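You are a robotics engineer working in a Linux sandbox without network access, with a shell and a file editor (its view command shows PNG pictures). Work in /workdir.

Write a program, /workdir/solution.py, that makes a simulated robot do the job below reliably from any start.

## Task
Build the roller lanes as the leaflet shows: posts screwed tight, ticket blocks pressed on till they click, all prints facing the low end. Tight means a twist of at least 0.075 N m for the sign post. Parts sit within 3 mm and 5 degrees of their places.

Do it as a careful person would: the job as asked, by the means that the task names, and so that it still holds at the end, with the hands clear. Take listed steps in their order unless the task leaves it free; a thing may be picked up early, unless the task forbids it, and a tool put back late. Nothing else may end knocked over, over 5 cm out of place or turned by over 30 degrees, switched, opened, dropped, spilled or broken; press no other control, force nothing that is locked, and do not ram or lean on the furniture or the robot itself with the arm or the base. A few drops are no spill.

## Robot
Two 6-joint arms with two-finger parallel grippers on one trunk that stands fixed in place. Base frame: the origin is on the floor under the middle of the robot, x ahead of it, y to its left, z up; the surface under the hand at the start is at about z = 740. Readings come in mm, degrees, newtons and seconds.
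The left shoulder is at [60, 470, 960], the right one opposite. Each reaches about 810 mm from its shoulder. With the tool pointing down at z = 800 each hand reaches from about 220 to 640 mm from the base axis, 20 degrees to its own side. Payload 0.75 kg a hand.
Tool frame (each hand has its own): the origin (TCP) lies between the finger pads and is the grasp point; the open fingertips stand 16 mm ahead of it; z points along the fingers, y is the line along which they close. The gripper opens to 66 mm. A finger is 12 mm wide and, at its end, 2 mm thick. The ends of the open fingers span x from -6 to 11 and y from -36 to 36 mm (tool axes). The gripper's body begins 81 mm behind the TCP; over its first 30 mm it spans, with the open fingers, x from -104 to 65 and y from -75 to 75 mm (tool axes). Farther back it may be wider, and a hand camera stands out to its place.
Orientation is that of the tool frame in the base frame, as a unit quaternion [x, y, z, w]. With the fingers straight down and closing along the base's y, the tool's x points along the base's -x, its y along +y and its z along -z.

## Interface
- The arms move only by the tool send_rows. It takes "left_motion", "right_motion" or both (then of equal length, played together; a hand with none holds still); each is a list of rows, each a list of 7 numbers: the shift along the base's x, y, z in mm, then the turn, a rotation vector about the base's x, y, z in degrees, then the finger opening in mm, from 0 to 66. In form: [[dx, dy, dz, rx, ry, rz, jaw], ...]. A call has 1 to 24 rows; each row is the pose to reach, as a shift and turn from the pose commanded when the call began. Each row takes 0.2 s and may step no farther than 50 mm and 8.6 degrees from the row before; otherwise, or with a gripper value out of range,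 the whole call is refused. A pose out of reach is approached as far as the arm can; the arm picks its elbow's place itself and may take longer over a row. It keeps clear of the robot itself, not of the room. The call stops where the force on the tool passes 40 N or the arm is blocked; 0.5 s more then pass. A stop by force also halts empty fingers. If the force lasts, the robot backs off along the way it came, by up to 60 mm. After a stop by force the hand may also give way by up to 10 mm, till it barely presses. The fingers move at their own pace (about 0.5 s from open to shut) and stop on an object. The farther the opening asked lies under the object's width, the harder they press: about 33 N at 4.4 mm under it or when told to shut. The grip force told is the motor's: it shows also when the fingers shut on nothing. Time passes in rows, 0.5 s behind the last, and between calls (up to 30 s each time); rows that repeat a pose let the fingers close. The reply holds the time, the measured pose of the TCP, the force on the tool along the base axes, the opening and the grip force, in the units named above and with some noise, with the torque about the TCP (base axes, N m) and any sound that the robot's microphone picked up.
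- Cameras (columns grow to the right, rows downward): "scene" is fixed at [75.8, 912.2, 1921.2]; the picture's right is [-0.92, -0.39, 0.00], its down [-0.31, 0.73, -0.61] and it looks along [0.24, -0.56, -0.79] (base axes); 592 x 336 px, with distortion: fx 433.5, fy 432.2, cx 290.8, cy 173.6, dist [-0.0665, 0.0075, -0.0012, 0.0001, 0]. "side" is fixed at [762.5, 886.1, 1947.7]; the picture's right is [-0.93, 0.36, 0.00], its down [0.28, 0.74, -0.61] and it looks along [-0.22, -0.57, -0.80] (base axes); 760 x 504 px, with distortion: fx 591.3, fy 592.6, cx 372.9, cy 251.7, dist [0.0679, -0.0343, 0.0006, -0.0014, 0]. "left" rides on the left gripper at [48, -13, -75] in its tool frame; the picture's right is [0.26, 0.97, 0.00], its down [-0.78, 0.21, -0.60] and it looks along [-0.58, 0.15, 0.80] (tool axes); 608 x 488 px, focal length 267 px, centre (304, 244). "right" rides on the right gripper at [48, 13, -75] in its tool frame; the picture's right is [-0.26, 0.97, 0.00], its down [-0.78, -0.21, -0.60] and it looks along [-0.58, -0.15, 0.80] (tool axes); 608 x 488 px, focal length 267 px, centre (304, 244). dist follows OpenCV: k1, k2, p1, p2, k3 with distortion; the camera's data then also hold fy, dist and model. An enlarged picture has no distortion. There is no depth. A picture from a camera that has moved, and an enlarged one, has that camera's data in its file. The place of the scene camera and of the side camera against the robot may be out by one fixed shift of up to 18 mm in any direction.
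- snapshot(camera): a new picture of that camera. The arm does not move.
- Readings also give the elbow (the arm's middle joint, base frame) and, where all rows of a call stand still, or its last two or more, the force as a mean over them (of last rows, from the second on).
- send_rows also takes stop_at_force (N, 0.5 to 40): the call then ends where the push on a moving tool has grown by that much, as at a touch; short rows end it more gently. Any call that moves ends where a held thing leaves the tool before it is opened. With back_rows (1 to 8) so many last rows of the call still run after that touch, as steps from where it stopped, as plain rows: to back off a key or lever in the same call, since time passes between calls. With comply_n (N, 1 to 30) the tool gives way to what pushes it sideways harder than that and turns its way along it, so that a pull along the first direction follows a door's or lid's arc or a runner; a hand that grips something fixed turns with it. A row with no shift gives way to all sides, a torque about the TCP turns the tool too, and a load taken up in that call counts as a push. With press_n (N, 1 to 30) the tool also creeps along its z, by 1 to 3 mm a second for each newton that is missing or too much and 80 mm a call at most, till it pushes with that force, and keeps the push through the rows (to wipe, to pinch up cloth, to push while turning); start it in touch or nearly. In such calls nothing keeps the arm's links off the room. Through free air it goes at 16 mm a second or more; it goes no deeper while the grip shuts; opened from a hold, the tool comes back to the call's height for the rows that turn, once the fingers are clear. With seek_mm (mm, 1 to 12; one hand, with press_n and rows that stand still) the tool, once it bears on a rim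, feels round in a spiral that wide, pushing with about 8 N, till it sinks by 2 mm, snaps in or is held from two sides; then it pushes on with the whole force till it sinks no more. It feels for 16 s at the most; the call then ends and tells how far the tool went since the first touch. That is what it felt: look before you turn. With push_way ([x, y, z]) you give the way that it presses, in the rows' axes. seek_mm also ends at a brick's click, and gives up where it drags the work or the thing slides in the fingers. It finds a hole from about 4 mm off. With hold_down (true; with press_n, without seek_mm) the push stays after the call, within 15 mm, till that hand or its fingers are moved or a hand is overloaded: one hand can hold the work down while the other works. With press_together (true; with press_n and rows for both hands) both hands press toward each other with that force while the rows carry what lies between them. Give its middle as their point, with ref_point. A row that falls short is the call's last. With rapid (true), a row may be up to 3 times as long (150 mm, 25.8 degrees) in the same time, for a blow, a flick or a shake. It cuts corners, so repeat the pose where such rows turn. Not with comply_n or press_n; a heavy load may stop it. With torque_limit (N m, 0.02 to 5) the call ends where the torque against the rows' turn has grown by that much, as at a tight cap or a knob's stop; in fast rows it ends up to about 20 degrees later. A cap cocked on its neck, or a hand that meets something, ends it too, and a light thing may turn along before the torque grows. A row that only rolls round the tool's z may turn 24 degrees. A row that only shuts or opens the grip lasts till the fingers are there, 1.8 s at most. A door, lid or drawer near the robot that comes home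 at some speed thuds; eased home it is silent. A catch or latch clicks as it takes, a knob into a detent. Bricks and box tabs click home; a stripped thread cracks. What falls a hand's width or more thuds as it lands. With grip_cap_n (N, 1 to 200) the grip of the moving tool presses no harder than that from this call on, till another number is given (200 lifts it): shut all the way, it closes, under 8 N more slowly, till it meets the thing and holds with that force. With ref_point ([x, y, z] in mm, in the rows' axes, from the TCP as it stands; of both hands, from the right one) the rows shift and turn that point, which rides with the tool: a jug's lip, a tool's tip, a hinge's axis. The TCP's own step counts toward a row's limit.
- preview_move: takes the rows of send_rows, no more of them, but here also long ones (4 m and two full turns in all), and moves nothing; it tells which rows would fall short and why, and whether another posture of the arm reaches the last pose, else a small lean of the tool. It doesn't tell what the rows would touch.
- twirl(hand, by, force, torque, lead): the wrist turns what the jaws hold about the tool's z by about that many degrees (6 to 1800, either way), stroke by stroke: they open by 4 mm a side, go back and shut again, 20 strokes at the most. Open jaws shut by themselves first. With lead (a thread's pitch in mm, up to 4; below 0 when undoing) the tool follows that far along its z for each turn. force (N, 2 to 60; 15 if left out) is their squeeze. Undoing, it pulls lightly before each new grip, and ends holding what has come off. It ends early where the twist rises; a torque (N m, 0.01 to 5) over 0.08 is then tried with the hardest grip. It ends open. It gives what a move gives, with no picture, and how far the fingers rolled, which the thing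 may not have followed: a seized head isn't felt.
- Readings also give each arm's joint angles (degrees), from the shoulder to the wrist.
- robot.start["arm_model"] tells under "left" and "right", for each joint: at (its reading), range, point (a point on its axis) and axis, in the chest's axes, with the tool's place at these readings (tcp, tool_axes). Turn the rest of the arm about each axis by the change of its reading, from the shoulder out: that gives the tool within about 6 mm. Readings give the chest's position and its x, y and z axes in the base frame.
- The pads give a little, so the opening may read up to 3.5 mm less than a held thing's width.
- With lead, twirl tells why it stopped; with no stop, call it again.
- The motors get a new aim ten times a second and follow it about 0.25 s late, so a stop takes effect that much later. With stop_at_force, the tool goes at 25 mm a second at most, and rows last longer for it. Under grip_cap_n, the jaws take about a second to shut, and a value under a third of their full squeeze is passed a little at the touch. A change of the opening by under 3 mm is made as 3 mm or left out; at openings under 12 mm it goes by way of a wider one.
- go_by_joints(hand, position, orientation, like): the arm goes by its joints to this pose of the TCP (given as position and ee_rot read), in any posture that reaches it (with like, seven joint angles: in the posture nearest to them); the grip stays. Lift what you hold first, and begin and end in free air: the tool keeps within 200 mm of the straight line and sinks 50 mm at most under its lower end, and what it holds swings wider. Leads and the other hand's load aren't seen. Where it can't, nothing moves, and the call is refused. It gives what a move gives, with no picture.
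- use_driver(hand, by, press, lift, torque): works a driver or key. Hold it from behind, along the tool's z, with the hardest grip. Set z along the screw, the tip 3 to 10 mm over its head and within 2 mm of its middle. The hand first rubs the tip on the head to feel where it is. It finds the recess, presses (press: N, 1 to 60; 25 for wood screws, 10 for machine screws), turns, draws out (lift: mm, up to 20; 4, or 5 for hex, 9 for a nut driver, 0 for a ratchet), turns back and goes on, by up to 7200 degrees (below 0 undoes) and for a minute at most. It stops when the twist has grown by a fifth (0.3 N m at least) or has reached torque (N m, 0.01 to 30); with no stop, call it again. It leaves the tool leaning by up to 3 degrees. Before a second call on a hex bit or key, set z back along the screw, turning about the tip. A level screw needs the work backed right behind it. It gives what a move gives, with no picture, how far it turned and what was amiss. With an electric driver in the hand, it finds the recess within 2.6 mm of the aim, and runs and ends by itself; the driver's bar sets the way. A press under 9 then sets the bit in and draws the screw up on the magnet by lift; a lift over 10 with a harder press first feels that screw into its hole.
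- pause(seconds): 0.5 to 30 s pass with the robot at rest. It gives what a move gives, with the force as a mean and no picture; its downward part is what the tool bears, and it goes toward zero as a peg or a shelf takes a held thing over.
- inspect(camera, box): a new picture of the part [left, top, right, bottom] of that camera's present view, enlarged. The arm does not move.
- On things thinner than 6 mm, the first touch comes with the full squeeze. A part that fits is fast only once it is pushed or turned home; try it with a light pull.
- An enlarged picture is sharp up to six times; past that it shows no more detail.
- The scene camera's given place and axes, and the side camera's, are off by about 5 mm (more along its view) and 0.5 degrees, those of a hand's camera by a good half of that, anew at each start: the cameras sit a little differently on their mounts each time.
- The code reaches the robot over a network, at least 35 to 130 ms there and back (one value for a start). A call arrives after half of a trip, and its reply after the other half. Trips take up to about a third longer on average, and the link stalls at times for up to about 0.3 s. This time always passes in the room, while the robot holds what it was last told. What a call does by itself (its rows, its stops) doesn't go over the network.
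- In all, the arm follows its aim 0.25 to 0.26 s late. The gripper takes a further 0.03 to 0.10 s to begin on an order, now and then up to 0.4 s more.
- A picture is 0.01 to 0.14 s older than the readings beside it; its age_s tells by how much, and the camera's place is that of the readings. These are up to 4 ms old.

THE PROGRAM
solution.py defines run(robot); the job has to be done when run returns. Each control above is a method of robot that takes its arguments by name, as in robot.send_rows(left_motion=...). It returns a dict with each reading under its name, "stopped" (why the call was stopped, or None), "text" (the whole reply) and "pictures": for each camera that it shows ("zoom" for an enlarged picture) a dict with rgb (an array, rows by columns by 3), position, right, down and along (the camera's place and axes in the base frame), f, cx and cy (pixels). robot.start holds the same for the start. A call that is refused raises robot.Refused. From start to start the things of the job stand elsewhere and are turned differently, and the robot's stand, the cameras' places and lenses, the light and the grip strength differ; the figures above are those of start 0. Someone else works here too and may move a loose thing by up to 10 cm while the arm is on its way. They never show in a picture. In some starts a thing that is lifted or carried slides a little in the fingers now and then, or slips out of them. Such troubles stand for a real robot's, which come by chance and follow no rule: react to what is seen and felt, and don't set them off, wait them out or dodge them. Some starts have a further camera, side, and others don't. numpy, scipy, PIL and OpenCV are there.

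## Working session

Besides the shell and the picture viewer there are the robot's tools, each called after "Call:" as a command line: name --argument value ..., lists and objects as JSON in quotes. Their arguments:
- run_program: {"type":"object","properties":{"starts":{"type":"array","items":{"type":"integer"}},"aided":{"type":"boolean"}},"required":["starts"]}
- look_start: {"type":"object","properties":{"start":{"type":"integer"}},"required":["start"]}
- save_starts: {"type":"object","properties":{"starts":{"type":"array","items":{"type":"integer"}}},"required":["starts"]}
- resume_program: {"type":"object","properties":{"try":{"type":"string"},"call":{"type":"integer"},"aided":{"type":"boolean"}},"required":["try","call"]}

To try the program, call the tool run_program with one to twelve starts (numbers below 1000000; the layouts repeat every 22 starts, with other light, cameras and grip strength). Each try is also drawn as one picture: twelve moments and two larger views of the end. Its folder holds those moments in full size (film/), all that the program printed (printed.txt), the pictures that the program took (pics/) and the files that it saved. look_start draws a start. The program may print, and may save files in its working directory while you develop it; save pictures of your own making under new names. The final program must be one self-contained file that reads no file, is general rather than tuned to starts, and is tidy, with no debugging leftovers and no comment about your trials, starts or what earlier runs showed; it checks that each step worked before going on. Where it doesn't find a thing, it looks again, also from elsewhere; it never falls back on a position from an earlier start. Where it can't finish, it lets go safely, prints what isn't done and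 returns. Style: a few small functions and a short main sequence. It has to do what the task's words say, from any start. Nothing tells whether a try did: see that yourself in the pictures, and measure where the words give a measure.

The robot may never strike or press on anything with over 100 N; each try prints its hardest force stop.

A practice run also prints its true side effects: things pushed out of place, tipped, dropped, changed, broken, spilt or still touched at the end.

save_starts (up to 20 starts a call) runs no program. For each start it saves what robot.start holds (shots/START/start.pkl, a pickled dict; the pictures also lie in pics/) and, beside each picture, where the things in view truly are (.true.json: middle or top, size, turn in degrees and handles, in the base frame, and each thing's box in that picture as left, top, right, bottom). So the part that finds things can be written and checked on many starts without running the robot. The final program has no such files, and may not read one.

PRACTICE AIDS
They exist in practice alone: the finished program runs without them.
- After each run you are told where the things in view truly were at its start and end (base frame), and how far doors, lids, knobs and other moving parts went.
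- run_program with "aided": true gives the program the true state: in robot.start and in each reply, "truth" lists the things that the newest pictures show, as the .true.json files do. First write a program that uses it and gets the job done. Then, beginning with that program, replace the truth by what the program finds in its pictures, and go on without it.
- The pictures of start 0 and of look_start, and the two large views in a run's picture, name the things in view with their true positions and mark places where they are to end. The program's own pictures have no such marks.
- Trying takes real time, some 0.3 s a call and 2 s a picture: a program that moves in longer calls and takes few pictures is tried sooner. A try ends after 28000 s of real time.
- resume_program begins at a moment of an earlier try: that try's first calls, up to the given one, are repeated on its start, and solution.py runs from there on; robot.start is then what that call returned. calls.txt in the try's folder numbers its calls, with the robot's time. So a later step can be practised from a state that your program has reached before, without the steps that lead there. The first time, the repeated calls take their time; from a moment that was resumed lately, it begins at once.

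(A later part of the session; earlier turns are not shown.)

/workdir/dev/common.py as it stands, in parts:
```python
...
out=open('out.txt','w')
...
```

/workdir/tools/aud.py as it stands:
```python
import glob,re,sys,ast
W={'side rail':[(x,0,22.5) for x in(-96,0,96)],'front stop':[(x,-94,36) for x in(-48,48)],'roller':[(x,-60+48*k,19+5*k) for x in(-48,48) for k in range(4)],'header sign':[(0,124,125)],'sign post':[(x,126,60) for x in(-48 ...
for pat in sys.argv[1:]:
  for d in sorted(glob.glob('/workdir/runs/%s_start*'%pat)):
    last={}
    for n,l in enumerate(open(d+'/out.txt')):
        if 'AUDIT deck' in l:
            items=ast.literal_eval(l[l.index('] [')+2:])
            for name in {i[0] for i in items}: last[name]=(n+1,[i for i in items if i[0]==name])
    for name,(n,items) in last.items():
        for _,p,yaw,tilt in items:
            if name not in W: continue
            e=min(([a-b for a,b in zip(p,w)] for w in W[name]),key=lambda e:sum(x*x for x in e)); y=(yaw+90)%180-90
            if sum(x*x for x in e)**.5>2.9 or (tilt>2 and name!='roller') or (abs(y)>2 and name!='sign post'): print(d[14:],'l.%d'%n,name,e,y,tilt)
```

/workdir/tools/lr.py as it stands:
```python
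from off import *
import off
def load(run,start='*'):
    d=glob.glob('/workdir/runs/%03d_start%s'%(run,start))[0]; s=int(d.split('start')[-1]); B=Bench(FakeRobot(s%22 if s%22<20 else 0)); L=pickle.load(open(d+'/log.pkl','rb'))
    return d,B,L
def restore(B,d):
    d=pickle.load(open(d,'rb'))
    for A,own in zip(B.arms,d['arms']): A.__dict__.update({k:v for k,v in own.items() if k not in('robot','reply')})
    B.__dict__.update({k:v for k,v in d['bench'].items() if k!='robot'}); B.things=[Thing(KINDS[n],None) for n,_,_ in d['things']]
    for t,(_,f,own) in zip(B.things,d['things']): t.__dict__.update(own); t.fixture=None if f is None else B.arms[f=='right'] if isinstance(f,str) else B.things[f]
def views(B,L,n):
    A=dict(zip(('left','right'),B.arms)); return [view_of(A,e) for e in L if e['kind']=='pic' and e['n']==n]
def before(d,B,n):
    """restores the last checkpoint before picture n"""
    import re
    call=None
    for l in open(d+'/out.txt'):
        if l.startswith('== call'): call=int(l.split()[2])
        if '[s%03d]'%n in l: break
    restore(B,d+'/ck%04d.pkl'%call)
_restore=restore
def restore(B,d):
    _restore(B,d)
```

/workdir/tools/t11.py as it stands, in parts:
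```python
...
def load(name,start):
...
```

```bash
cd /workdir/tools; cat st.py; cat t110.py; cat t122.py; python3 t122.py 045 | cut -c1-220 | head -30
```

```text
from lr import *
def stops(part=None):
    S=sum([pickle.load(open('/workdir/tmp/stops%d.pkl'%k,'rb')) for k in ((0,1) if part is None else (part,))],[])
    for s in sorted(S,key=lambda s:s['name']):
        B=Bench(FakeRobot(0)); A=B.arms[s['arm']['side']=='right']; A.__dict__.update(s['arm'])
        V=[view_of({A.side:A},e) for e in s['es']]; g=stepped(np.eye(4),np.array(s['grip']))
        yield s['name'],V,inverse(g),s['res']
def helds(part,of=2):
    B=Bench(FakeRobot(0))
    for f in sorted(glob.glob('/workdir/tmp/held/*.pkl'))[part::of]:
        for s in pickle.load(open(f,'rb')):
            A=B.arms[s['arm']['side']=='right']; A.__dict__.update(s['arm'])
            V=[view_of({A.side:A},e) for e in s['es'][-2:]]; g=stepped(np.eye(4),np.array(s['grip']))
            yield s['name'],KINDS[s['kind']],V,inverse(g),s['res']
import glob,re,numpy as np
def nums(s): return [float(x) for x in re.findall(r'-?\d+\.?\d*(?:e-?\d+)?',s)]
for d in sorted(glob.glob('/workdir/runs/0[34]*_start*')):
    try: L=open(d+'/out.txt').read().split('\n')
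    except: continue
    on=False; rec=[]
    for l in L:
        if l.startswith('plan stop'): on=True; z=0; rec=[]
        if not on: continue
        if 'held stop' in l: v=nums(l); z+=v[4]; rec.append('| z%.1f(%.2f)'%(z,v[0]))
        if l.startswith('    [s') and rec and rec[-1].startswith('|'): rec.append(l.strip())
        if 'lowered' in l: v=nums(l); rec.append('low %.1f F%.0f'%(v[2],v[5]))
        if 'seat stop' in l: v=nums(l); rec.append('seat %.1f'%v[4])
        if l.startswith(('== call','TROUBLE')):
            on=False; s=' '.join(rec)
            if s.count('|')>1 or abs(z+1.7)>2.5 or 'TROUBLE' in l or any(float(x)<-5 for x in re.findall(r'low (\S+)',s)): print(d.split('/')[-1],s,l[:40] if 'TROUBLE' in l else '')
import glob,re,sys
def nums(s): return [float(x) for x in re.findall(r'-?\d+\.?\d*(?:e-?\d+)?',s)]
for d in sorted(glob.glob('/workdir/runs/%s_start*'%sys.argv[1])):
    s=''; on=False
    for l in open(d+'/out.txt'):
        if l.startswith('plan stop'): on=True; s+='\n'+d[-8:]+' '+' '.join(l.split())[:100]
        if not on: continue
        v=nums(l)
        if l.startswith('TRIAL'): s+='\n  %4.1f'%v[0]
        if 'held stop' in l: s+=' | h%.2f(%.1f %.1f p%.0f)'%(v[0],v[2],v[4],v[6])
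        if 'lowered' in l: s+=' low %.0f'%v[2]
        if 'jiggle ' in l: s+=' [%.1f:%.1f,%.1f]'%(v[0],v[1],v[4])
        if 'jiggled' in l: s+=' => %.1f F%.0f'%(v[2],v[5])
        if 'seat stop' in l: s+=' seat %.2f %.1f %.1f p%.1f'%(v[0],v[2],v[4],v[6])
        if 'TROUBLE' in l: s+='\n  '+l[:50]
        if l.startswith('== call') : on=False
    print(s)

start104 plan stop [ 343.57 -373.61 774. ] 0.5 right [0 0] [ -2.5 0. 49. -180. 0. 0. ]
   2.2 | h0.80(0.3 -2.1 p-0) low -14 [0.7:1.5,1.0] [-0.7:-1.6,1.2] [1.3:2.9,1.3] [-1.3:-2.1,2.4] => -4.0 F10
  -2.2 | h0.72(1.6 -8.5 p-14) low -23
   3.5 | h0.76(-1.7 10.7 p2) low -2
  -3.5 | h0.81(0.3 0.9 p0) low -15 [0.7:2.0,0.3] [-0.7:0.2,0.7] [1.3:2.8,0.8] [-1.3:-1.1,1.8] [2.0:5.4,1.9] [-2.0:-4.5,4.0] => -6.6 F12
   0.0 | h0.73(0.8 -6.9 p13) low -21 [0.7:0.9,2.2] => -15.3 F20 | h0.85(-3.1 7.5 p-18) low -14 [0.7:1.6,0.1] [-0.7:-0.1,0.5] [1.3:2.0,0.5] [-1.3:-2.1,2.1] => -6.2 F11 seat 0.87 0.4 -3.5 p1.0
start104 plan stop [ 395.8 -375.68 774. ] 7.3 right [0 0] [ 30.97 0. 44.58 -0. -130. -0. ] | h0.70(0.3 -2.4 p0)
   2.2 | h0.88(1.9 -1.0 p-1) low -17 [0.7:0.2,-0.0] [-0.7:0.4,0.3] [1.3:1.3,0.5] [-1.3:-0.0,1.0] [2.0:2.3,1.6] [-2.0:-0.7,2.1] => -11.8 F19
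  -2.2 | h0.86(1.1 -2.0 p-14)
   3.5 | h0.83(-0.3 0.2 p0) low -4
  -3.5 | h0.82(0.1 -0.2 p-2)
   0.0 | h0.84(0.2 -0.2 p-0) | h0.84(-0.1 0.1 p0) | h0.81(-1.3 -0.9 p2)
  TROUBLE the fingers missed the stop [('build', 223

start105 plan stop [ 351.35 -295.34 774. ] 3.3 right [0 0] [ 2.58 -0. 48.97 -169.14 0. 61.56]
   2.2 | h0.81(0.1 -0.0 p-0) low -0
  -2.2 | h0.80(0.2 -0.1 p-0) low -14 [0.7:0.5,0.6] [-0.7:-1.2,0.5] [1.3:1.4,2.2] => -7.5 F9
   3.5 | h0.74(0.8 -1.2 p-9)
  -3.5 | h0.81(0.2 0.3 p0)
   0.0 | h0.84(0.1 -0.2 p0) | h0.81(-0.3 -0.8 p-1) | h0.92(0.2 0.9 p1) | h0.78(-0.7 1.3 p2)
  TROUBLE the stop is not where it was [('build', 22
start105 plan stop [ 400.82 -305.34 774. ] 4.7 right [0 0] [ -3.76 0. 48.41 0. 130. 0. ]
   2.2 | h0.79(-0.1 -1.0 p-1) low -1
  -2.2 | h0.79(-0.3 -0.5 p-1) low -15 [0.7:0.5,0.0] [-0.7:-0.3,1.3] [1.3:0.3,1.6] [-1.3:-1.5,4.5] => -9.4 F10
   3.5 | h0.70(-0.2 -0.7 p-4) low -19 [0.7:-0.7,1.5] [-0.7:-1.1,2.5] => -3.5 F9
  -3.5 | h0.79(-1.9 -0.0 p13)
   0.0 | h0.73(-0.2 0.1 p0) | h0.78(0.2 -0.1 p-1) | h0.70(-0.1 0.5 p2) | h0.76(0.7 -1.9 p1) | h0.82(0.1 -0.8 p-0) low -0 seat 0.89 -0.2 -0.1 p0.8

start137 plan stop [ 445.14 -336.77 774. ] 5.8 right [0 0] [ 3.76 -0. 48.41 -163.14 0. 76.07]
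```

```bash
cd /workdir; cat src/e_sight.py
```

```text
# ---------------------------------------------------------------- pictures

class View:
    """A picture from a hand camera, with the place that the arm's calibration gives it."""

    def __init__(self, arm, picture):
        self.arm, self.read, self.width, self.rgb = arm, arm.read, arm.width, picture["rgb"]
        self.focal, self.centre = picture["f"], np.array([picture["cx"], picture["cy"]]) - 0.5
        self.size = np.array(self.rgb.shape[1::-1])
        axes = Rotation.from_matrix(np.column_stack([picture[k] for k in ("right", "down", "along")]))
        arm.mounts.append(step_of(inverse(arm.forward(arm.read)) @ pose(picture["position"], axes.as_matrix())))
        self.blind = fingers(self.width)
        self.smooth = cv2.GaussianBlur(self.rgb.astype(np.float32), (0, 0), 0.8)

    @property
    def tool(self):
        return self.arm.forward(self.read + self.arm.offsets)

    @property
    def camera(self):
        return self.tool @ self.arm.lens

    def pixels(self, points):
        """Where points given in the camera's frame show."""
        return points[..., :2] / np.maximum(points[..., 2:], 1.0) * self.focal + self.centre

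    def cover(self, shape, where):
        """The pixels that a shape covers, from its pose in the camera's frame."""
        mask = np.zeros(self.size[::-1], np.uint8)
        for solid in shape.solids:
            cv2.fillConvexPoly(mask, cv2.convexHull(self.pixels(carry(where, solid)).astype(np.int32)), 1)
        return mask

    @cached_property
    def clear(self):
        """The pixels that the fingers, and what they hold, leave free."""
        mask = self.cover(self.blind, inverse(self.arm.lens))
        mask[[0, -1]] = mask[:, [0, -1]] = 1
        return cv2.dilate(mask, np.ones((7, 7), np.uint8)) == 0

    def behind(self, load):
        """The same view, blind where a held part shows."""
        view = copy(self)
        if load:
            view.blind += load.shape.at(load.local)
            vars(view).pop("clear", None)
        return view

    def pick(self, image, pixels):
        column, row = np.moveaxis(np.clip(np.rint(pixels), 0, self.size - 1).astype(int), -1, 0)
        return image[row, column]

    def shows(self, points):
        return (points[..., 2] > 15) & self.pick(self.clear, self.pixels(points))

    def samples(self, shape, where, hiders=(), step=5.0):
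        """Points on a shape's edges that should show here, and the edges' directions."""
        local = inverse(self.camera) @ where
        eye = inverse(local)[:3, 3]
        a, b, one, other = shape.edges.transpose(1, 0, 2)
        live = ((a - eye) * one).sum(1) * ((a - eye) * other).sum(1) <= 0
        a, b = a[live], b[live]
        near, far = carry(local, a), carry(local, b)
        spans = length(np.cross(near, far)) / np.maximum(length(near + far) / 2, 60) ** 2 * self.focal
        ends = np.cumsum(spans)
        marks = np.arange(step / 2, ends[-1], step)
        edge = np.searchsorted(ends, marks)
        points = b[edge] + ((ends[edge] - marks) / spans[edge])[:, None] * (a - b)[edge]
        keep = self.shows(carry(local, points))
        for other_shape, other_place in [(shape, where), *hiders]:
            into = inverse(other_place) @ where
            keep[keep] = ~other_shape.hides(carry(into, eye), carry(into, points[keep]))
        return points[keep], unit(b - a)[edge][keep]

    def across(self, local, points, along):
        """The pixels of edge points and the edges' normals in the picture."""
        at = self.pixels(carry(local, points))
        way = unit(self.pixels(carry(local, points + along)) - at)
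        return at, way[:, ::-1] * [-1, 1]

    def nearest_edges(self, at, normal, reach):
        """For each pixel the best edge along its normal, and how plain that edge is."""
        steps = np.arange(-reach - 1.5, reach + 1.6, 0.5)
        spots = at[:, None] + steps[:, None] * normal[:, None]
        sideways = normal[:, None, ::-1] * [1.5, -1.5]
        colours = np.mean([cv2.remap(self.smooth, (spots + k * sideways).astype(np.float32), None, cv2.INTER_LINEAR,
                                     borderMode=cv2.BORDER_REPLICATE) for k in (-1, 0, 1)], axis=0)
        change = length(colours[:, 2:] - colours[:, :-2])
        before, middle, after = change[:, :-2], change[:, 1:-1], change[:, 2:]
        contrast = middle / (colours[:, 2:-2].mean(2) + 25)
        worth = ((middle >= before) & (middle > after) & (contrast > 0.035)) * np.sqrt(contrast.clip(0, 0.4))
        best = np.arange(len(at)), (worth * np.exp(-(steps[2:-2] / reach) ** 2)).argmax(1)
        bend = np.minimum(before[best] - 2 * middle[best] + after[best], -1e-6)
        shift = steps[2:-2][best[1]] + (0.25 * (before[best] - after[best]) / bend).clip(-0.5, 0.5)
        return at + shift[:, None] * normal, (worth[best] > 0) * np.minimum(contrast[best] / 0.12, 1)

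    @cached_property
    def tints(self):
        """Red and blue against green, and the green itself, as logarithms."""
        return np.log(self.smooth + 4) @ np.float32([[1, 0, 0], [-1, -1, 1], [0, 1, 0]])

    @cached_property
    def colours(self):
        """Masks of the colours of the job, with the table's wood for a white balance."""
        wooden = (abs(self.tints - self.arm.wood) < (0.12, 0.15, 0.7)).all(2)
        wood = np.median(self.tints[wooden], 0) if wooden.mean() > 0.08 else self.arm.wood
        red, blue, light = np.moveaxis(self.tints - wood + (0.2, -0.32, 0), 2, 0)
        plain = (abs(red + 0.02) < 0.12) & (abs(blue) < 0.13) | (self.smooth.min(2) > 240)
        warm = red + 0.1 * (self.smooth[..., 0] > 245)
        masks = dict(wood=(abs(red - 0.2) < 0.12) & (abs(blue + 0.34) < 0.17), white=plain & (light > 0.1),
                     grey=plain & (abs(light + 0.25) < 0.5), dark=plain & (light < -0.5), blue=abs(blue - 0.4) < 0.2,
                     navy=blue > 0.62, yellow=(blue < -0.3) & (blue + 3 * red < -0.22),
                     orange=(blue < -0.33) & (warm > 0.36) & (warm - blue / 2 > 0.6),
                     red=(blue > -0.2) & (red > 0.3), pale=plain & (light > -0.5))
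        for printed in ("navy", "yellow", "orange"):
            masks[printed] = cv2.morphologyEx(np.uint8(masks[printed]), cv2.MORPH_CLOSE, np.ones((21, 21))) > 0
        return masks

    @cached_property
    def slopes(self):
        """The strongest colour change at each pixel, as a vector of length up to 1."""
        change = np.stack([cv2.Sobel(self.smooth, -1, 1 - k, k) / 8 for k in (0, 1)], -1)
        change = np.take_along_axis(change, length(change).argmax(2)[..., None, None], 2)[:, :, 0]
        contrast = length(change) / (self.smooth.mean(2) + 25)
        return unit(change) * ((contrast - 0.01) / 0.05).clip(0, 1)[..., None]


def balance(arm, views):
    """Takes the warmest of the large areas on the table to be wood, for the white balance of an arm's camera."""
    spots = corners(range(300, 800, 8), range(-700, 700, 8), [TABLE])
    seen = [(view, carry(inverse(view.camera), spots)) for view in views if view.arm is arm]
    tints = np.vstack([view.pick(view.tints, view.pixels(points[view.shows(points)])) for view, points in seen])
    tenths = np.array_split(tints[np.argsort(tints[:, 0] - tints[:, 1])], 10)
    arm.wood = np.median(tenths[7], 0)


class Fit:
    """The pose near a guess at which a shape's edges lie best on the edges in some views.

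    spread says how far off the guess may be, in mm and degrees along the shape's own axes.
    """

    def __init__(self, views, shape, guess, spread, reaches=(6, 4, 3, 2), hiders=()):
        self.place, self.share, self.count = guess, 0.0, 0
        self.knowledge = prior = np.diag(1 / np.square(spread, dtype=float))
        for reach in reaches:
            self.pairs = [p for p in (self.match(view, shape, hiders, reach) for view in views) if p]
            if not self.pairs:
                return
            for _ in range(4):
                miss, slope, plain = (np.concatenate(x) for x in zip(*(self.misses(*p) for p in self.pairs)))
                weight = plain / (1 + (miss / (0.3 * reach)) ** 2) ** 2
                self.knowledge = slope.T * weight @ slope + prior
                pull = slope.T * weight @ miss - prior @ step_of(inverse(guess) @ self.place)
                self.place = stepped(self.place, np.linalg.solve(self.knowledge, pull))
            self.weight, self.count = weight, int(np.sum((plain > 0) & (abs(miss) < 1)))
            self.share = self.count / len(miss)

    def match(self, view, shape, hiders, reach):
        points, along = view.samples(shape, self.place, hiders)
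        if len(points):
            at, normal = view.across(inverse(view.camera) @ self.place, points, along)
            return (view, points, normal, *view.nearest_edges(at, normal, reach))

    def misses(self, view, points, normal, found, plain):
        local = inverse(view.camera) @ self.place
        seen = carry(local, points)
        slope = np.c_[normal, -(normal * seen[:, :2]).sum(1) / seen[:, 2]] * view.focal / seen[:, 2:] @ local[:3, :3]
        return ((found - view.pixels(seen)) * normal).sum(1), np.c_[slope, np.radians(np.cross(points, slope))], plain


def scan(view, shape, guess, steps, hiders=(), best=2):
    """Those steps from a guess that put the shape's edges best on the picture's."""
    points, along = view.samples(shape, guess, hiders)
    if len(points) < 8:
        return []
    points, along = (x[::len(points) // 150 + 1] for x in (points, along))
    local = inverse(view.camera) @ guess
    turns = local[:3, :3] @ turn(steps[:, 3:])
    seen = points @ turns.transpose(0, 2, 1) + carry(local, steps[:, :3])[:, None]
    at = view.pixels(seen)
    way = unit(view.pixels(seen + along @ turns.transpose(0, 2, 1)) - at)
    slope = view.pick(view.slopes, at)
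    agree = abs(way[..., 0] * slope[..., 1] - way[..., 1] * slope[..., 0]) - abs((way * slope).sum(2))
    score, found = (agree * view.pick(view.clear, at)).mean(1), []
    for _ in range(best):
        k = score.argmax()
        found.append(stepped(guess, steps[k]))
        score[length(at - at[k]).mean(1) < 3] = -1
    return found


def lattice(spread, counts):
    return np.array(list(itertools.product(*(np.linspace(-s, s, n) if n > 1 else [0] for s, n in zip(spread, counts)))))


def flat_lattice(shift, shifts, yaw, yaws):
    return lattice((shift, shift, 0, 0, 0, yaw), (shifts, shifts, 1, 1, 1, yaws))
```

```bash
cd /workdir/tools; cat > t130.py <<'EOF'
import glob,re,sys,pickle,numpy as np
def nums(s): return [float(x) for x in re.findall(r'-?\d+\.?\d*(?:e-?\d+)?',s)]
R=[]
AS=((0, 0), (0, 0), (1.5, 0), (-1.5, 0), (0, 2), (0, -2), (3, 0), (-3, 0))
for d in sorted(glob.glob('/workdir/runs/04[1-5]_start*')):
    try: G=pickle.load(open(d+'/log.pkl','rb'))
    except Exception as e: print(d,e); continue
    S={e['n']:e['places'] for e in G if e['kind']=='show'}; del G
    on=False; want=None; cur=None; trial=None
    for l in open(d+'/out.txt'):
        if l.startswith('plan stop'): on=True; k=-1; trial=None
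        if l.startswith('== call') and 'stop' in l: on=False
        if not on: continue
        v=nums(l)
        if l.startswith('TROUBLE'): k=-1
        if l.startswith('TRIAL'): trial=v[0]
        if l.startswith('insert'): side=l.split()[1]; cost=v[0]
        if 'held stop' in l:
            if trial is None: k+=1
            cur=dict(run=d[-12:],k=k,trial=trial,aside=trial if trial is not None else AS[min(k,7)][0],held=v,side=side if 'side' in dir() else '',cost=cost if 'cost' in dir() else 0,st={}); trial=None; want='tool'; R.append(cur)
        elif 'fixture deck' in l and cur and 'deck' not in cur: want='deck'
        elif l.startswith('    [s') and want and int(v[0]) in S: cur[want]=S[int(v[0])][0]; cur['n']=int(v[0]); want=None
        elif l.startswith('  over') and cur: cur['over']=v[:3]
        elif 'stage' in l and cur: cur['st'][v[0]]=v[1:]
        elif 'lowered' in l and cur: cur['low']=v[2]
pickle.dump(R,open('/workdir/tmp/t130.pkl','wb'))
print(len(R))
EOF
timeout 550 python3 t130.py
```

```text
202
```

```bash
cd /workdir/tools; cat > t131.py <<'EOF'
import pickle,numpy as np
R=pickle.load(open('/workdir/tmp/t130.pkl','rb'))
rows=[]
for i,r in enumerate(R):
    if 'low' not in r or 16.8 not in r['st'] or 'deck' not in r: continue
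    tx=r['tool'][:3,0]; dx=r['deck'][:3,0]; s=np.sign(tx@dx)
    off=(r['aside']-np.array(r['st'][16.8][:3])@dx)*s
    lean=np.degrees(np.arcsin(tx[2]))
    nxt=R[i+1]['held'][6] if i+1<len(R) and R[i+1]['run']==r['run'] and r['low']<-6 else np.nan
    rows.append((off,r['low'],r['run'],r['k'],r['side'],lean,r['held'][0],r['held'][6],nxt,r['n']))
for x in sorted(rows): print('%5.1f %s low %5.1f %s k%d %s lean %3.0f h%.2f p%4.1f next %4.1f s%d'%(x[0],'XX' if x[1]<-6 else '  ',x[1],x[2][:3]+x[2].split('start')[1].rjust(4),x[3],x[4][0],*x[5:]))
EOF
python3 t131.py | awk '{print}' | cut -c1-80 | awk 'NR%1==0' | cut -c1-70 > /workdir/tmp/o.txt; wc -l /workdir/tmp/o.txt; python3 - <<'EOF'
import numpy as np
L=[(float(l[:5]),'XX' in l) for l in open('/workdir/tmp/o.txt')]
a=np.array(L)
for lo in np.arange(-5,5,.5):
    m=(a[:,0]>=lo)&(a[:,0]<lo+.5)
    if m.any(): print(lo,m.sum(),int(a[m,1].sum()))
EOF
grep XX /workdir/tmp/o.txt
```

```text
117 /workdir/tmp/o.txt
-5.0 1 1
-4.0 1 1
-3.5 5 5
-3.0 3 2
-2.5 6 3
-2.0 7 5
-1.5 11 5
-1.0 11 5
-0.5 13 4
0.0 11 1
0.5 11 9
1.0 9 4
1.5 7 5
2.0 9 6
3.0 5 4
3.5 3 2
4.0 2 2
4.5 2 2
 -5.0 XX low -14.5 045 137 k-1 r lean -35 h0.78 p-1.0 next -13.3 s53
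 -4.0 XX low -14.3 /04  98 k0 l lean  19 h0.91 p12.3 next -5.2 s60
 -3.5 XX low -14.8 /04  82 k-1 r lean  23 h0.61 p 6.8 next -13.4 s46
 -3.2 XX low -17.8 /04  90 k0 r lean   5 h0.72 p 5.3 next -4.7 s104
 -3.2 XX low -13.4 045 137 k-1 r lean -50 h0.79 p-0.3 next -6.4 s28
 -3.2 XX low -15.1 /04  98 k-1 r lean  35 h0.81 p14.0 next -13.8 s41
 -3.2 XX low -17.3 /04  82 k0 l lean  21 h0.81 p11.8 next -12.2 s65
 -2.6 XX low -13.0 045 137 k-1 r lean -53 h0.83 p-2.7 next -13.7 s49
 -2.6 XX low -14.4 /04  76 k-1 r lean  22 h0.82 p 5.0 next -6.8 s37
 -2.4 XX low -13.6 045 105 k-1 r lean -40 h0.80 p-0.1 next -8.8 s24
 -2.3 XX low -14.4 045 104 k-1 r lean  -1 h0.80 p-0.3 next -14.0 s35
 -2.2 XX low -12.7 /04  76 k-1 r lean  10 h0.80 p 0.1 next -6.6 s33
 -2.0 XX low  -9.0 /04  82 k-1 r lean   0 h0.68 p-0.2 next -15.9 s42
 -2.0 XX low -14.7 /04  98 k0 r lean -32 h0.74 p-1.6 next -0.0 s144
 -1.9 XX low -16.3 /04  82 k0 l lean  31 h0.87 p10.3 next  0.5 s61
 -1.9 XX low  -8.5 044 104 k2 r lean   8 h0.85 p-0.4 next  nan s125
 -1.7 XX low  -7.2 /04  96 k0 r lean   1 h0.79 p 0.9 next  nan s127
 -1.5 XX low -16.7 /04  98 k0 l lean  34 h0.83 p13.5 next  0.2 s56
 -1.3 XX low -14.6 /04  98 k-1 r lean  11 h0.90 p 0.4 next -10.8 s37
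 -1.2 XX low -17.1 /04  98 k2 r lean   8 h0.90 p-0.9 next -1.3 s136
 -1.1 XX low -15.5 043 106 k2 l lean  15 h0.82 p-1.4 next  2.7 s152
 -1.1 XX low -15.3 045 105 k-1 r lean -49 h0.79 p-0.7 next -4.4 s49
 -1.0 XX low -17.5 044 105 k6 r lean   7 h0.90 p 0.1 next -1.7 s125
 -1.0 XX low -13.7 044 137 k0 r lean -52 h0.87 p-1.9 next  0.1 s129
 -0.9 XX low -14.3 044 105 k2 r lean  15 h0.89 p 1.4 next -0.8 s113
 -0.9 XX low -12.5 /04  97 k0 r lean  18 h0.82 p-1.6 next  1.0 s112
 -0.8 XX low -15.6 044 128 k0 r lean -38 h0.84 p 1.6 next -0.7 s103
 -0.5 XX low -15.8 /04  76 k1 l lean   7 h0.90 p-1.3 next  nan s60
 -0.4 XX low  -7.7 044 107 k0 r lean   1 h0.86 p 0.2 next -0.2 s113
 -0.2 XX low -16.4 /04  76 k0 l lean  30 h0.90 p10.8 next -1.3 s58
 -0.1 XX low -15.2 044 137 k1 r lean  18 h0.85 p-0.5 next  1.5 s140
  0.0 XX low -14.9 044 102 k0 r lean  18 h0.78 p-1.9 next  2.6 s93
  0.5 XX low -15.9 /04  76 k0 r lean   1 h0.86 p-1.8 next  1.3 s43
  0.6 XX low -15.9 /04  95 k1 r lean  10 h0.91 p 1.1 next  0.5 s120
  0.6 XX low -15.2 044 137 k0 r lean  21 h0.88 p 0.9 next -0.5 s137
  0.6 XX low -16.7 044 137 k2 r lean  21 h0.89 p 1.5 next  2.1 s143
  0.7 XX low -15.6 /04  95 k0 r lean  12 h0.85 p 1.4 next  1.1 s117
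  0.7 XX low -14.5 045 104 k0 r lean -18 h0.85 p-17.6 next  0.0 s46
  0.7 XX low -17.7 /04  98 k1 r lean   9 h0.90 p 0.1 next -0.9 s133
  0.9 XX low -10.3 044 104 k0 r lean   2 h0.69 p 1.5 next -1.3 s108
  0.9 XX low -16.6 045 104 k0 l lean   9 h0.88 p-0.6 next -14.4 s53
  1.1 XX low -14.9 /04  97 k1 r lean  23 h0.82 p 1.0 next  3.6 s115
  1.2 XX low -11.8 044 105 k4 r lean  13 h0.93 p 0.4 next  5.4 s119
  1.2 XX low -21.4 045 104 k-1 r lean  26 h0.73 p13.2 next -17.6 s44
  1.3 XX low -16.1 044 105 k0 r lean  24 h0.89 p 3.9 next  2.6 s107
  1.5 XX low -17.3 /04  98 k0 r lean  11 h0.90 p 0.9 next  0.1 s130
  1.5 XX low -20.9 043 106 k1 l lean  24 h0.73 p 3.4 next -1.4 s149
  1.8 XX low -19.3 045 105 k-1 r lean -52 h0.70 p-4.4 next 13.5 s51
  1.8 XX low -26.2 044 137 k5 r lean  16 h0.84 p-0.7 next -0.4 s152
  1.9 XX low -22.4 044 104 k1 r lean   9 h0.88 p 0.1 next -0.4 s122
  2.0 XX low -13.2 044 105 k5 r lean  18 h0.93 p 5.4 next  0.1 s122
  2.0 XX low -14.8 /04  82 k0 l lean  20 h0.89 p 0.1 next 10.3 s59
  2.1 XX low -15.9 /04  98 k-1 r lean  -1 h0.92 p-10.8 next 14.0 s39
  2.3 XX low -15.0 045 137 k-1 r lean -46 h0.84 p-13.3 next 13.4 s55
  2.3 XX low -17.0 /04  82 k-1 r lean -16 h0.71 p-15.9 next  6.8 s44
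  2.3 XX low -14.4 044 105 k1 r lean  19 h0.90 p 2.6 next  1.4 s110
  3.0 XX low -14.8 /04  76 k0 l lean  15 h0.90 p-2.1 next 10.8 s56
  3.3 XX low -15.9 /04  76 k-1 r lean   4 h0.82 p-6.6 next  5.0 s35
  3.4 XX low -14.7 044 105 k3 r lean  11 h0.90 p-0.8 next  0.4 s116
  3.4 XX low -14.8 /04  98 k-1 r lean  -7 h0.90 p-13.8 next 14.0 s43
  3.5 XX low -15.6 /04  82 k0 l lean  10 h0.89 p 0.5 next 11.8 s63
  3.9 XX low -14.9 045 104 k-1 r lean  13 h0.81 p 0.1 next 13.2 s42
  4.0 XX low -23.5 045 104 k-1 r lean -14 h0.72 p-14.0 next  1.7 s37
  4.2 XX low -15.9 /04  76 k-1 r lean   5 h0.87 p-6.8 next 14.8 s39
  4.6 XX low -14.4 /04  98 k0 l lean   7 h0.90 p 0.2 next 12.3 s58
  4.9 XX low -19.9 044 105 k7 r lean   6 h0.89 p-1.7 next  1.7 s128
```

```bash
cd /workdir/tools; cat ss.py; cat lr.py; grep -n "plan stop" -A75 ../runs/044_start105/out.txt | grep -v stage | cut -c1-130 | head -50
```

```text
import sys,glob,cv2,numpy as np
run=glob.glob('/workdir/runs/%03d_start%s'%(int(sys.argv[1].split(':')[0]),(sys.argv[1].split(':')+['*'])[1]))[0]; H=int(sys.argv[2]); W=1400
ims=[]
for n in sys.argv[3:]:
    for k in (range(int(n.split('-')[0]),int(n.split('-')[1])+1) if '-' in n else [int(n)]):
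        im=cv2.imread(run+'/s%03d.jpg'%k)
        if im is None: continue
        im=cv2.resize(im,(im.shape[1]*H//im.shape[0],H),interpolation=cv2.INTER_AREA); cv2.putText(im,str(k),(4,18),0,.6,(0,255,255),2); ims.append(im[:,:W])
rows=[[]]
for im in ims:
    if sum(i.shape[1] for i in rows[-1])+im.shape[1]>W: rows.append([])
    rows[-1].append(im)
rows=[np.hstack(r) for r in rows]; w=max(r.shape[1] for r in rows)
cv2.imwrite('/workdir/tmp/m.jpg',np.vstack([np.pad(r,((0,0),(0,w-r.shape[1]),(0,0))) for r in rows]))
from off import *
import off
def load(run,start='*'):
    d=glob.glob('/workdir/runs/%03d_start%s'%(run,start))[0]; s=int(d.split('start')[-1]); B=Bench(FakeRobot(s%22 if s%22<20 else 0)); L=pickle.load(open(d+'/log.pkl','rb'))
    return d,B,L
def restore(B,d):
    d=pickle.load(open(d,'rb'))
    for A,own in zip(B.arms,d['arms']): A.__dict__.update({k:v for k,v in own.items() if k not in('robot','reply')})
    B.__dict__.update({k:v for k,v in d['bench'].items() if k!='robot'}); B.things=[Thing(KINDS[n],None) for n,_,_ in d['things']]
    for t,(_,f,own) in zip(B.things,d['things']): t.__dict__.update(own); t.fixture=None if f is None else B.arms[f=='right'] if isinstance(f,str) else B.things[f]
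def views(B,L,n):
    A=dict(zip(('left','right'),B.arms)); return [view_of(A,e) for e in L if e['kind']=='pic' and e['n']==n]
def before(d,B,n):
    """restores the last checkpoint before picture n"""
    import re
    call=None
    for l in open(d+'/out.txt'):
        if l.startswith('== call'): call=int(l.split()[2])
        if '[s%03d]'%n in l: break
    restore(B,d+'/ck%04d.pkl'%call)
_restore=restore
def restore(B,d):
    _restore(B,d)
498:plan stop [ 399.96 -305.81  774.  ] 3.3 right [0 0] [   2.58   -0.     48.97 -169.14    0.     61.56]
499-  fixture holder 1 0.90 276 [ 0.58 -1.14 -0.04 -0.04  0.    0.21]
500-    [s100]
501-  at grip [ 0.34 -0.31  0.22]
502-  shut F [-5.3 -1.1  4.4] M [0.23, 0.04, 0.07] w 7.9 29.8  
503-  lifted F [ 1.7  1.  -6.8] M [-0.19, -0.1, -0.11] w 7.9 29.8  
504-insert right 2.1
505-  held stop 0.78 197 [-0.92 -0.25 -1.7  -0.12  1.34  0.6 ]
506-    [s101]
507-  fixture deck 1 0.88 313 [ 1.14 -0.11  1.83 -0.12  0.    0.56]
508-    [s102]
509-  over [-0.48  0.42 -0.5 ] [ 0.12 -0.14 -0.03]
519-  lowered [ 0.88 -1.55 -4.28] F [0.2 0.4 4.7] M [-0.33, 0.14, 0.09] w 7.9 29.8  
520-  fixture deck 1 0.82 439 [ 0.48 -0.98  2.41 -0.01 -0.53 -0.04]
521-    [s103]
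522-  seat stop 0.86 89 [ 0.05  0.02  0.16  0.16 -0.57  0.13]
523-    [s104]
524-  AUDIT deck [-5.1   0.05  0.    0.    0.   -0.27] [('front stop', [-48.0, -95.0, 36.0], 1.0, 0)]
525-== call 907 clock 1671.3 real 1571 stop
526:plan stop [ 350.29 -296.84  774.  ] 0.9 right [0 0] [ -4.74   0.    47.72 177.27  -0.    31.26]
527-  fixture holder 1 0.89 303 [-0.36  0.61 -0.09 -0.13 -0.13 -0.14]
528-    [s105]
529-  at grip [1.02 0.52 0.1 ]
530-  shut F [3.2 3.8 4.8] M [-0.09, 0.26, -0.01] w 7.9 30.3  
531-  lifted F [ 0.1  0.4 -6.2] M [0.15, -0.13, 0.06] w 7.9 30.2  
532-insert right 0.5
533-  held stop 0.89 263 [-1.58 -0.01  2.85 -0.34  3.88 -0.18]
534-    [s106]
535-  fixture deck 1 0.79 459 [-1.86  0.72  1.32  0.8  -0.13 -0.19]
536-    [s107]
537-  over [ 0.05 -0.02 -0.92] [0.07 0.17 0.07]
545-  lowered [ -0.21  -3.25 -16.11] F [-0.3 -1.3  7.1] M [0.01, 0.06, 0.07] w 7.9 30.0  
546-    [s108]
547-insert right 0.5
548-  held stop 0.90 252 [-1.8   0.03  2.65  0.18  2.65  0.08]
549-    [s109]
550-  fixture deck 1 0.76 437 [-0.03  0.26  1.45  0.77 -0.11  0.05]
551-    [s110]
552-  over [-0.55  0.35 -0.25] [ 0.04 -0.07  0.05]
560-  lowered [  0.03  -3.06 -14.41] F [4.  6.6 6.6] M [-0.06, 0.09, -0.01] w 7.9 30.1  
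561-    [s111]
562-insert right 0.5
563-  held stop 0.89 249 [ 0.34  0.13 -0.    0.49  1.37  0.07]
564-    [s112]
565-  fixture deck 1 0.77 447 [-0.13 -0.    1.54  0.75 -0.09  0.02]
566-    [s113]
567-  over [0.32 0.12 1.29] [-0.01 -0.08  0.08]
575-  lowered [  0.08  -2.56 -14.26] F [3.9 6.3 7.1] M [-0.36, 0.12, -0.02] w 7.9 29.9  
576-    [s114]
577-insert right 0.6
```

```bash
cd /workdir/tools; python3 ss.py 44:105 400 106 108 111 114 126
```

```text
(no output)
```

View /workdir/tmp/m.jpg

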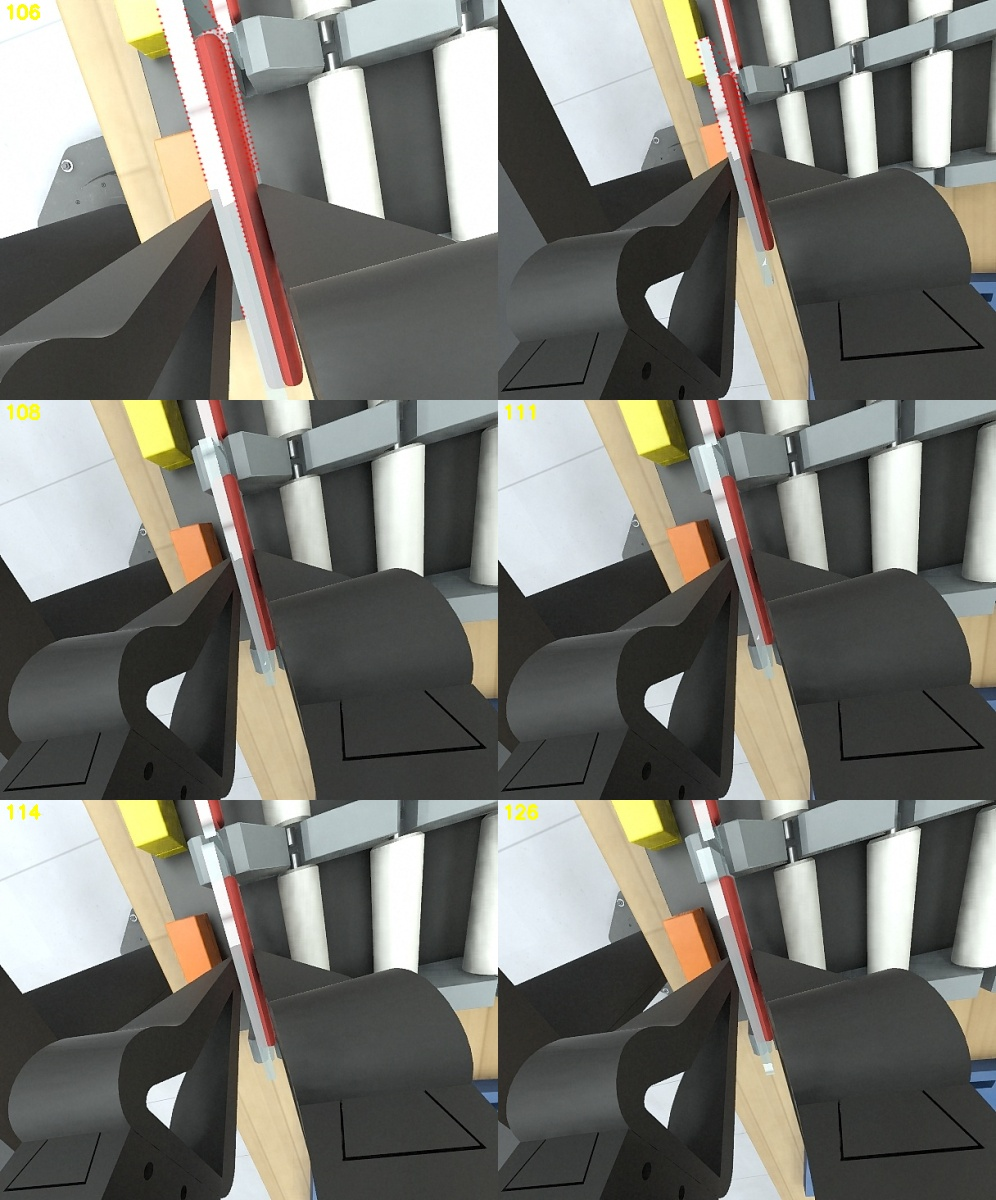

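```bash
cd /workdir/tools; sed -i 's/run=d\[-12:\]/run=d.split("\/")[-1]/' t130.py; timeout 500 python3 t130.py; python3 t131.py | cut -c1-70 > ../tmp/o.txt; grep -v XX ../tmp/o.txt | grep " 045"; cat ../src/b_shapes.py; sed -n 1,60p ../src/h_find.py | grep -n "def " ; grep -n "def best_fit" -A32 ../src/*.py | cut -d- -f3- | cut -c1-130
```

```text
202
 -2.5    low  -2.4 045 104 k-1 r lean  16 h0.76 p 1.7 next  nan s40
 -2.2    low  -0.5 045 105 k3 r lean -20 h0.82 p-0.1 next  nan s63
 -0.7    low  -0.7 045 137 k0 r lean -33 h0.79 p-0.0 next  nan s59
 -0.3    low  -0.6 045 105 k1 r lean -40 h0.82 p-0.2 next  nan s42
 -0.3    low  -3.9 045 104 k0 l lean  25 h0.83 p 0.2 next  nan s57
 -0.3    low  -0.5 045  98 k1 l lean  -1 h0.89 p 0.4 next  nan s64
 -0.2    low  -1.0 045  98 k0 l lean -11 h0.86 p-5.2 next  nan s62
 -0.1    low  -0.1 045 137 k-1 r lean  -6 h0.83 p13.4 next  nan s57
 -0.1    low  -1.6 045  98 k0 r lean   7 h0.77 p 0.1 next  nan s47
  0.0    low  -2.0 045  82 k1 l lean   9 h0.87 p-0.3 next  nan s69
  0.0    low  -2.0 045  82 k0 r lean  25 h0.75 p-0.1 next  nan s52
  0.3    low  -1.7 045  82 k0 l lean -15 h0.90 p-12.2 next  nan s67
  0.6    low  -1.8 045  98 k-1 r lean  35 h0.78 p14.0 next  nan s45
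  0.8    low  -2.5 045  76 k-1 r lean  33 h0.79 p14.8 next  nan s41
  1.1    low   0.1 045 137 k3 r lean -50 h0.82 p-0.6 next  nan s44
  1.1    low  -3.7 045  82 k-1 r lean  21 h0.75 p-2.2 next  nan s50
  1.3    low  -2.2 045  76 k0 l lean  20 h0.91 p-0.0 next  nan s52
  2.0    low  -0.2 045 105 k-1 r lean -40 h0.81 p-0.1 next  nan s22
  2.2    low  -1.2 045 137 k-1 r lean -61 h0.73 p-13.7 next  nan s51
  2.3    low  -0.9 045 105 k-1 r lean -50 h0.79 p-0.8 next  nan s47
  3.3    low  -1.1 045  98 k0 l lean  20 h0.86 p 0.3 next  nan s54
  3.8    low  -1.9 045  82 k-1 r lean  -4 h0.74 p-13.4 next  nan s48


# ---------------------------------------------------------------- shapes

class Shape:
    """Convex solids that hide and block, and the edges that a camera sees on them.

    An edge is two ends and two face normals; with normals it shows only as an outline.
    """

    def __init__(self, solids=(), edges=()):
        self.solids, self.edges = [np.array(s, float) for s in solids], np.reshape(edges, (-1, 4, 3))

    def __add__(self, other):
        return Shape(self.solids + other.solids, np.vstack([self.edges, other.edges]))

    def at(self, where):
        edges = self.edges @ where[:3, :3].T
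        edges[:, :2] += where[:3, 3]
        return Shape([carry(where, s) for s in self.solids], edges)

    @cached_property
    def planes(self):
        faces = [np.unique(ConvexHull(s).equations.round(3), axis=0) for s in self.solids]
        planes = np.tile([0, 0, 0, -1e3], (len(faces), max(map(len, faces)), 1))
        for row, face in zip(planes, faces):
            row[:len(face)] = face
        return planes

    @cached_property
    def cloud(self):
        """Points along the ridges of the solids."""
        points = []
        for solid in self.solids:
            hull = ConvexHull(solid)
            for face, others in enumerate(hull.neighbors):
                for other in others[others > face]:
                    if hull.equations[face, :3] @ hull.equations[other, :3] < 0.999:
                        a, b = solid[np.intersect1d(hull.simplices[face], hull.simplices[other])]
                        points += list(np.linspace(a, b, int(length(b - a) / 7) + 2))
        return np.unique(np.round(points, 2), axis=0)

    def hides(self, eye, points):
        height = (self.planes[..., :3] @ eye + self.planes[..., 3])[..., None]
        slope = self.planes[..., :3] @ (points - eye).T
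        share = -height / np.where(abs(slope) < 1e-9, 1e-9, slope)
        enter = np.where(slope <= -1e-9, share, 0).max(1).clip(0)
        leave = np.where(slope > -1e-9, share, 1).min(1).clip(None, 1)
        return ((leave - enter) * length(points - eye) > 0.7).any(0)

    def distance(self, points):
        return (self.planes[..., :3] @ points.T + self.planes[..., 3:]).max(1).min(0)


def lines(pairs):
    return Shape(edges=[(a, b, (0, 0, 0), (0, 0, 0)) for a, b in pairs])


def loop(points):
    return lines(zip(points, np.roll(points, -1, axis=0)))


def corners(xs, ys, zs):
    return np.array(list(itertools.product(xs, ys, zs)), float)


def rectangle(xs, ys, z):
    return loop(corners(xs, ys, [z])[[0, 1, 3, 2]])


def box(xs, ys, zs):
    points = corners(xs, ys, zs)
    return (Shape([points]) + rectangle(xs, ys, zs[0]) + rectangle(xs, ys, zs[1])
            + lines(zip(points[::2], points[1::2])))


def ring(radius, z, sides=24, first=0.0):
    turns = 2 * np.pi * (np.arange(sides) + first) / sides
    return np.c_[radius * np.cos(turns), radius * np.sin(turns), np.full(sides, z)]


def round_part(*profile):
    """A convex body of revolution about z, from pairs of radius and height."""
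    shape = Shape([np.vstack([ring(r, z, 12) for r, z in profile])])
    for (r0, z0), (r1, z1) in zip(profile, profile[1:]):
        normals = [ring(z1 - z0, r0 - r1, first=half) for half in (-0.5, 0.5)]
        shape += Shape(edges=np.stack([ring(r0, z0), ring(r1, z1), *normals], 1))
    return sum((loop(ring(r, z)) for r, z in profile), shape)


def comb(half, top, floor):
    """A plate across x that stands on a floor, from the (y, z) points of its upper outline."""
    outline = [(top[0][0], floor), *top, (top[-1][0], floor)]
    sides = [np.insert(outline, 0, x, axis=1) for x in (-half, half)]
    strips = [[(x, y, z) for x in (-half, half) for y, high in pair for z in (floor, high)]
              for pair in zip(top, top[1:]) if pair[1][0] > pair[0][0]]
    return Shape(strips) + loop(sides[0]) + loop(sides[1]) + lines(zip(*sides))
9:def mosaic(views, colours, z):
23:def patches(mask, least, area):
30:def filled(points, size=SIZE):
34:def best_cover(mask, points):
47:def facing(camera, place, mark):
53:def marks_agree(view, kind, place):
../src/h_find.py:69:def best_fit(views, shape, guess, lattices, spread, hiders=(), reaches=(10, 6, 4, 3, 2, 2)):
    """The best fit from a guess and from scans round it, which grow wider while no fit is good."""
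    fits = [Fit(views, shape, guess, spread, reaches, hiders)]
    for steps in lattices:
        starts = scan(views[0], shape, guess, steps, hiders)
        fits += [Fit(views, shape, start, spread, reaches, hiders) for start in starts]
        best = max(fits, key=lambda fit: fit.count * fit.share)
        if best.share > 0.68:
            break
    return best


def challenge(views, shape, fit, steps, spread, hiders=()):
    """A fit, or a clearly better one that lies some steps off or is slid along the shape's length."""
    ways = unit(shape.edges[:, 1] - shape.edges[:, 0])
    along = ways[abs(ways @ np.linalg.eigh(np.cov(shape.cloud.T))[1][:, 2]).argmax()]
    for moves, tries in ((steps, 12), (np.outer(np.arange(-45, 45, 0.5), np.r_[along, 0, 0, 0]), 3)):
        starts = scan(views[-1], shape, fit.place, moves, hiders, tries) if fit.share < 0.86 else []
        rivals = [Fit(views, shape, start, spread, (8, 5, 3, 2, 2), hiders) for start in starts]
        better = [rival for rival in rivals if rival.share > max(fit.share + 0.08, 0.6) and rival.count > fit.count]
        fit = max(better, key=lambda rival: rival.count * rival.share, default=fit)
        if better: say("  challenged %.2f" % fit.share)
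    return fit


def consensus(views, kind, shape, base, rest, hiders):
    """How well the nearest views show a thing that rests near a base, and the pose that they give it."""
    def worth(view):
        seen = carry(inverse(view.camera) @ base @ rest, shape.cloud)
        return view.shows(seen).mean() ** 2 / length(seen).mean()

    views, steps = sorted(views, key=worth)[-3:], flat_lattice(10, 9, 4, 3)
    fits = [best_fit([view], shape.at(rest), base, [steps], (4, 4, 3, 1, 2, 3), hiders, (5, 3, 2)) for view in views]
```

```bash
cd /workdir/tools; python3 aud.py 045 | cut -c1-200 | grep -v "front stop" | head; for s in 104 105 137; do echo $s; awk '/^plan stop/{on=1} on' ../runs/045_start$s/out.txt | grep -E "^plan|  over|^insert|TROUBLE|TRIAL" | cut -c1-90 | tr '\n' ' ' | sed 's/plan stop/\nplan stop/g; s/insert/\n   /g' | sed 's/  */ /g' | cut -c1-140; echo; done
```

```text
104

plan stop [ 343.57 -373.61 774. ] 0.5 right [0 0] [ -2.5 0. 49. -180. 0. 
 right 0.2 TRIAL 2.2 over [ 0.08 -0.11 0.28] [-0.33 0. -0.36] TRIAL -2.2 over [-0.07 -0.14 -0.2 ] [-0.11 -0.02 0.16] TRIAL 3.5 over [ 0.42 -
plan stop [ 395.8 -375.68 774. ] 7.3 right [0 0] [ 30.97 0. 44.58 -0. -130. 
 left 2.3 TRIAL 2.2 over [ 0.17 0.24 -1.04] [ 0.06 0.12 -0.32] TRIAL -2.2 TRIAL 3.5 over [-0.41 -0.1 -0.55] [ 0.02 0.18 -0.01] TRIAL -3.5 TR

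105

plan stop [ 351.35 -295.34 774. ] 3.3 right [0 0] [ 2.58 -0. 48.97 -169.14 0. 
 right 2.1 TRIAL 2.2 over [-0.5 -0.39 -0.93] [-0.05 0.18 -0.09] TRIAL -2.2 over [-0.05 -0.07 1.32] [-0.22 -0.06 -0.17] TRIAL 3.5 TRIAL -3.5 
 right 2.1 over [0.03 0.42 0.5 ] [-0.05 0.07 -0.12] 
plan stop [ 400.82 -305.34 774. ] 4.7 right [0 0] [ -3.76 0. 48.41 0. 130. 
 right 2.1 TRIAL 2.2 over [ 0.11 0.41 -0.27] [0.13 0.19 0.08] TRIAL -2.2 over [-0.02 0.1 -0.07] [-0.15 -0.09 0.15] TRIAL 3.5 over [-0.07 -0.
 right 0.5 over [ 0.25 -0.41 0.27] [-0.05 0.07 -0.13] 

137

plan stop [ 445.14 -336.77 774. ] 5.8 right [0 0] [ 3.76 -0. 48.41 -163.14 0. 
 right 3.5 TRIAL 2.2 over [0.07 0.27 0.51] [ 0.13 -0.3 0.14] TRIAL -2.2 TRIAL 3.5 TRIAL -3.5 TRIAL 0 
 right 3.4 over [0.36 0.14 0.86] [ 0.27 -0.04 -0.17] 
plan stop [ 493.45 -352.48 774. ] 4.6 right [0 0] [ -3.76 0. 48.41 0. 130. 
 right 1.9 TRIAL 2.2 over [-0.35 0.09 -0.89] [-0.11 -0.07 -0.01] TRIAL -2.2 over [-0.21 -0.23 0.47] [0.01 0.12 0.02] TRIAL 3.5 over [-0.51 0
```

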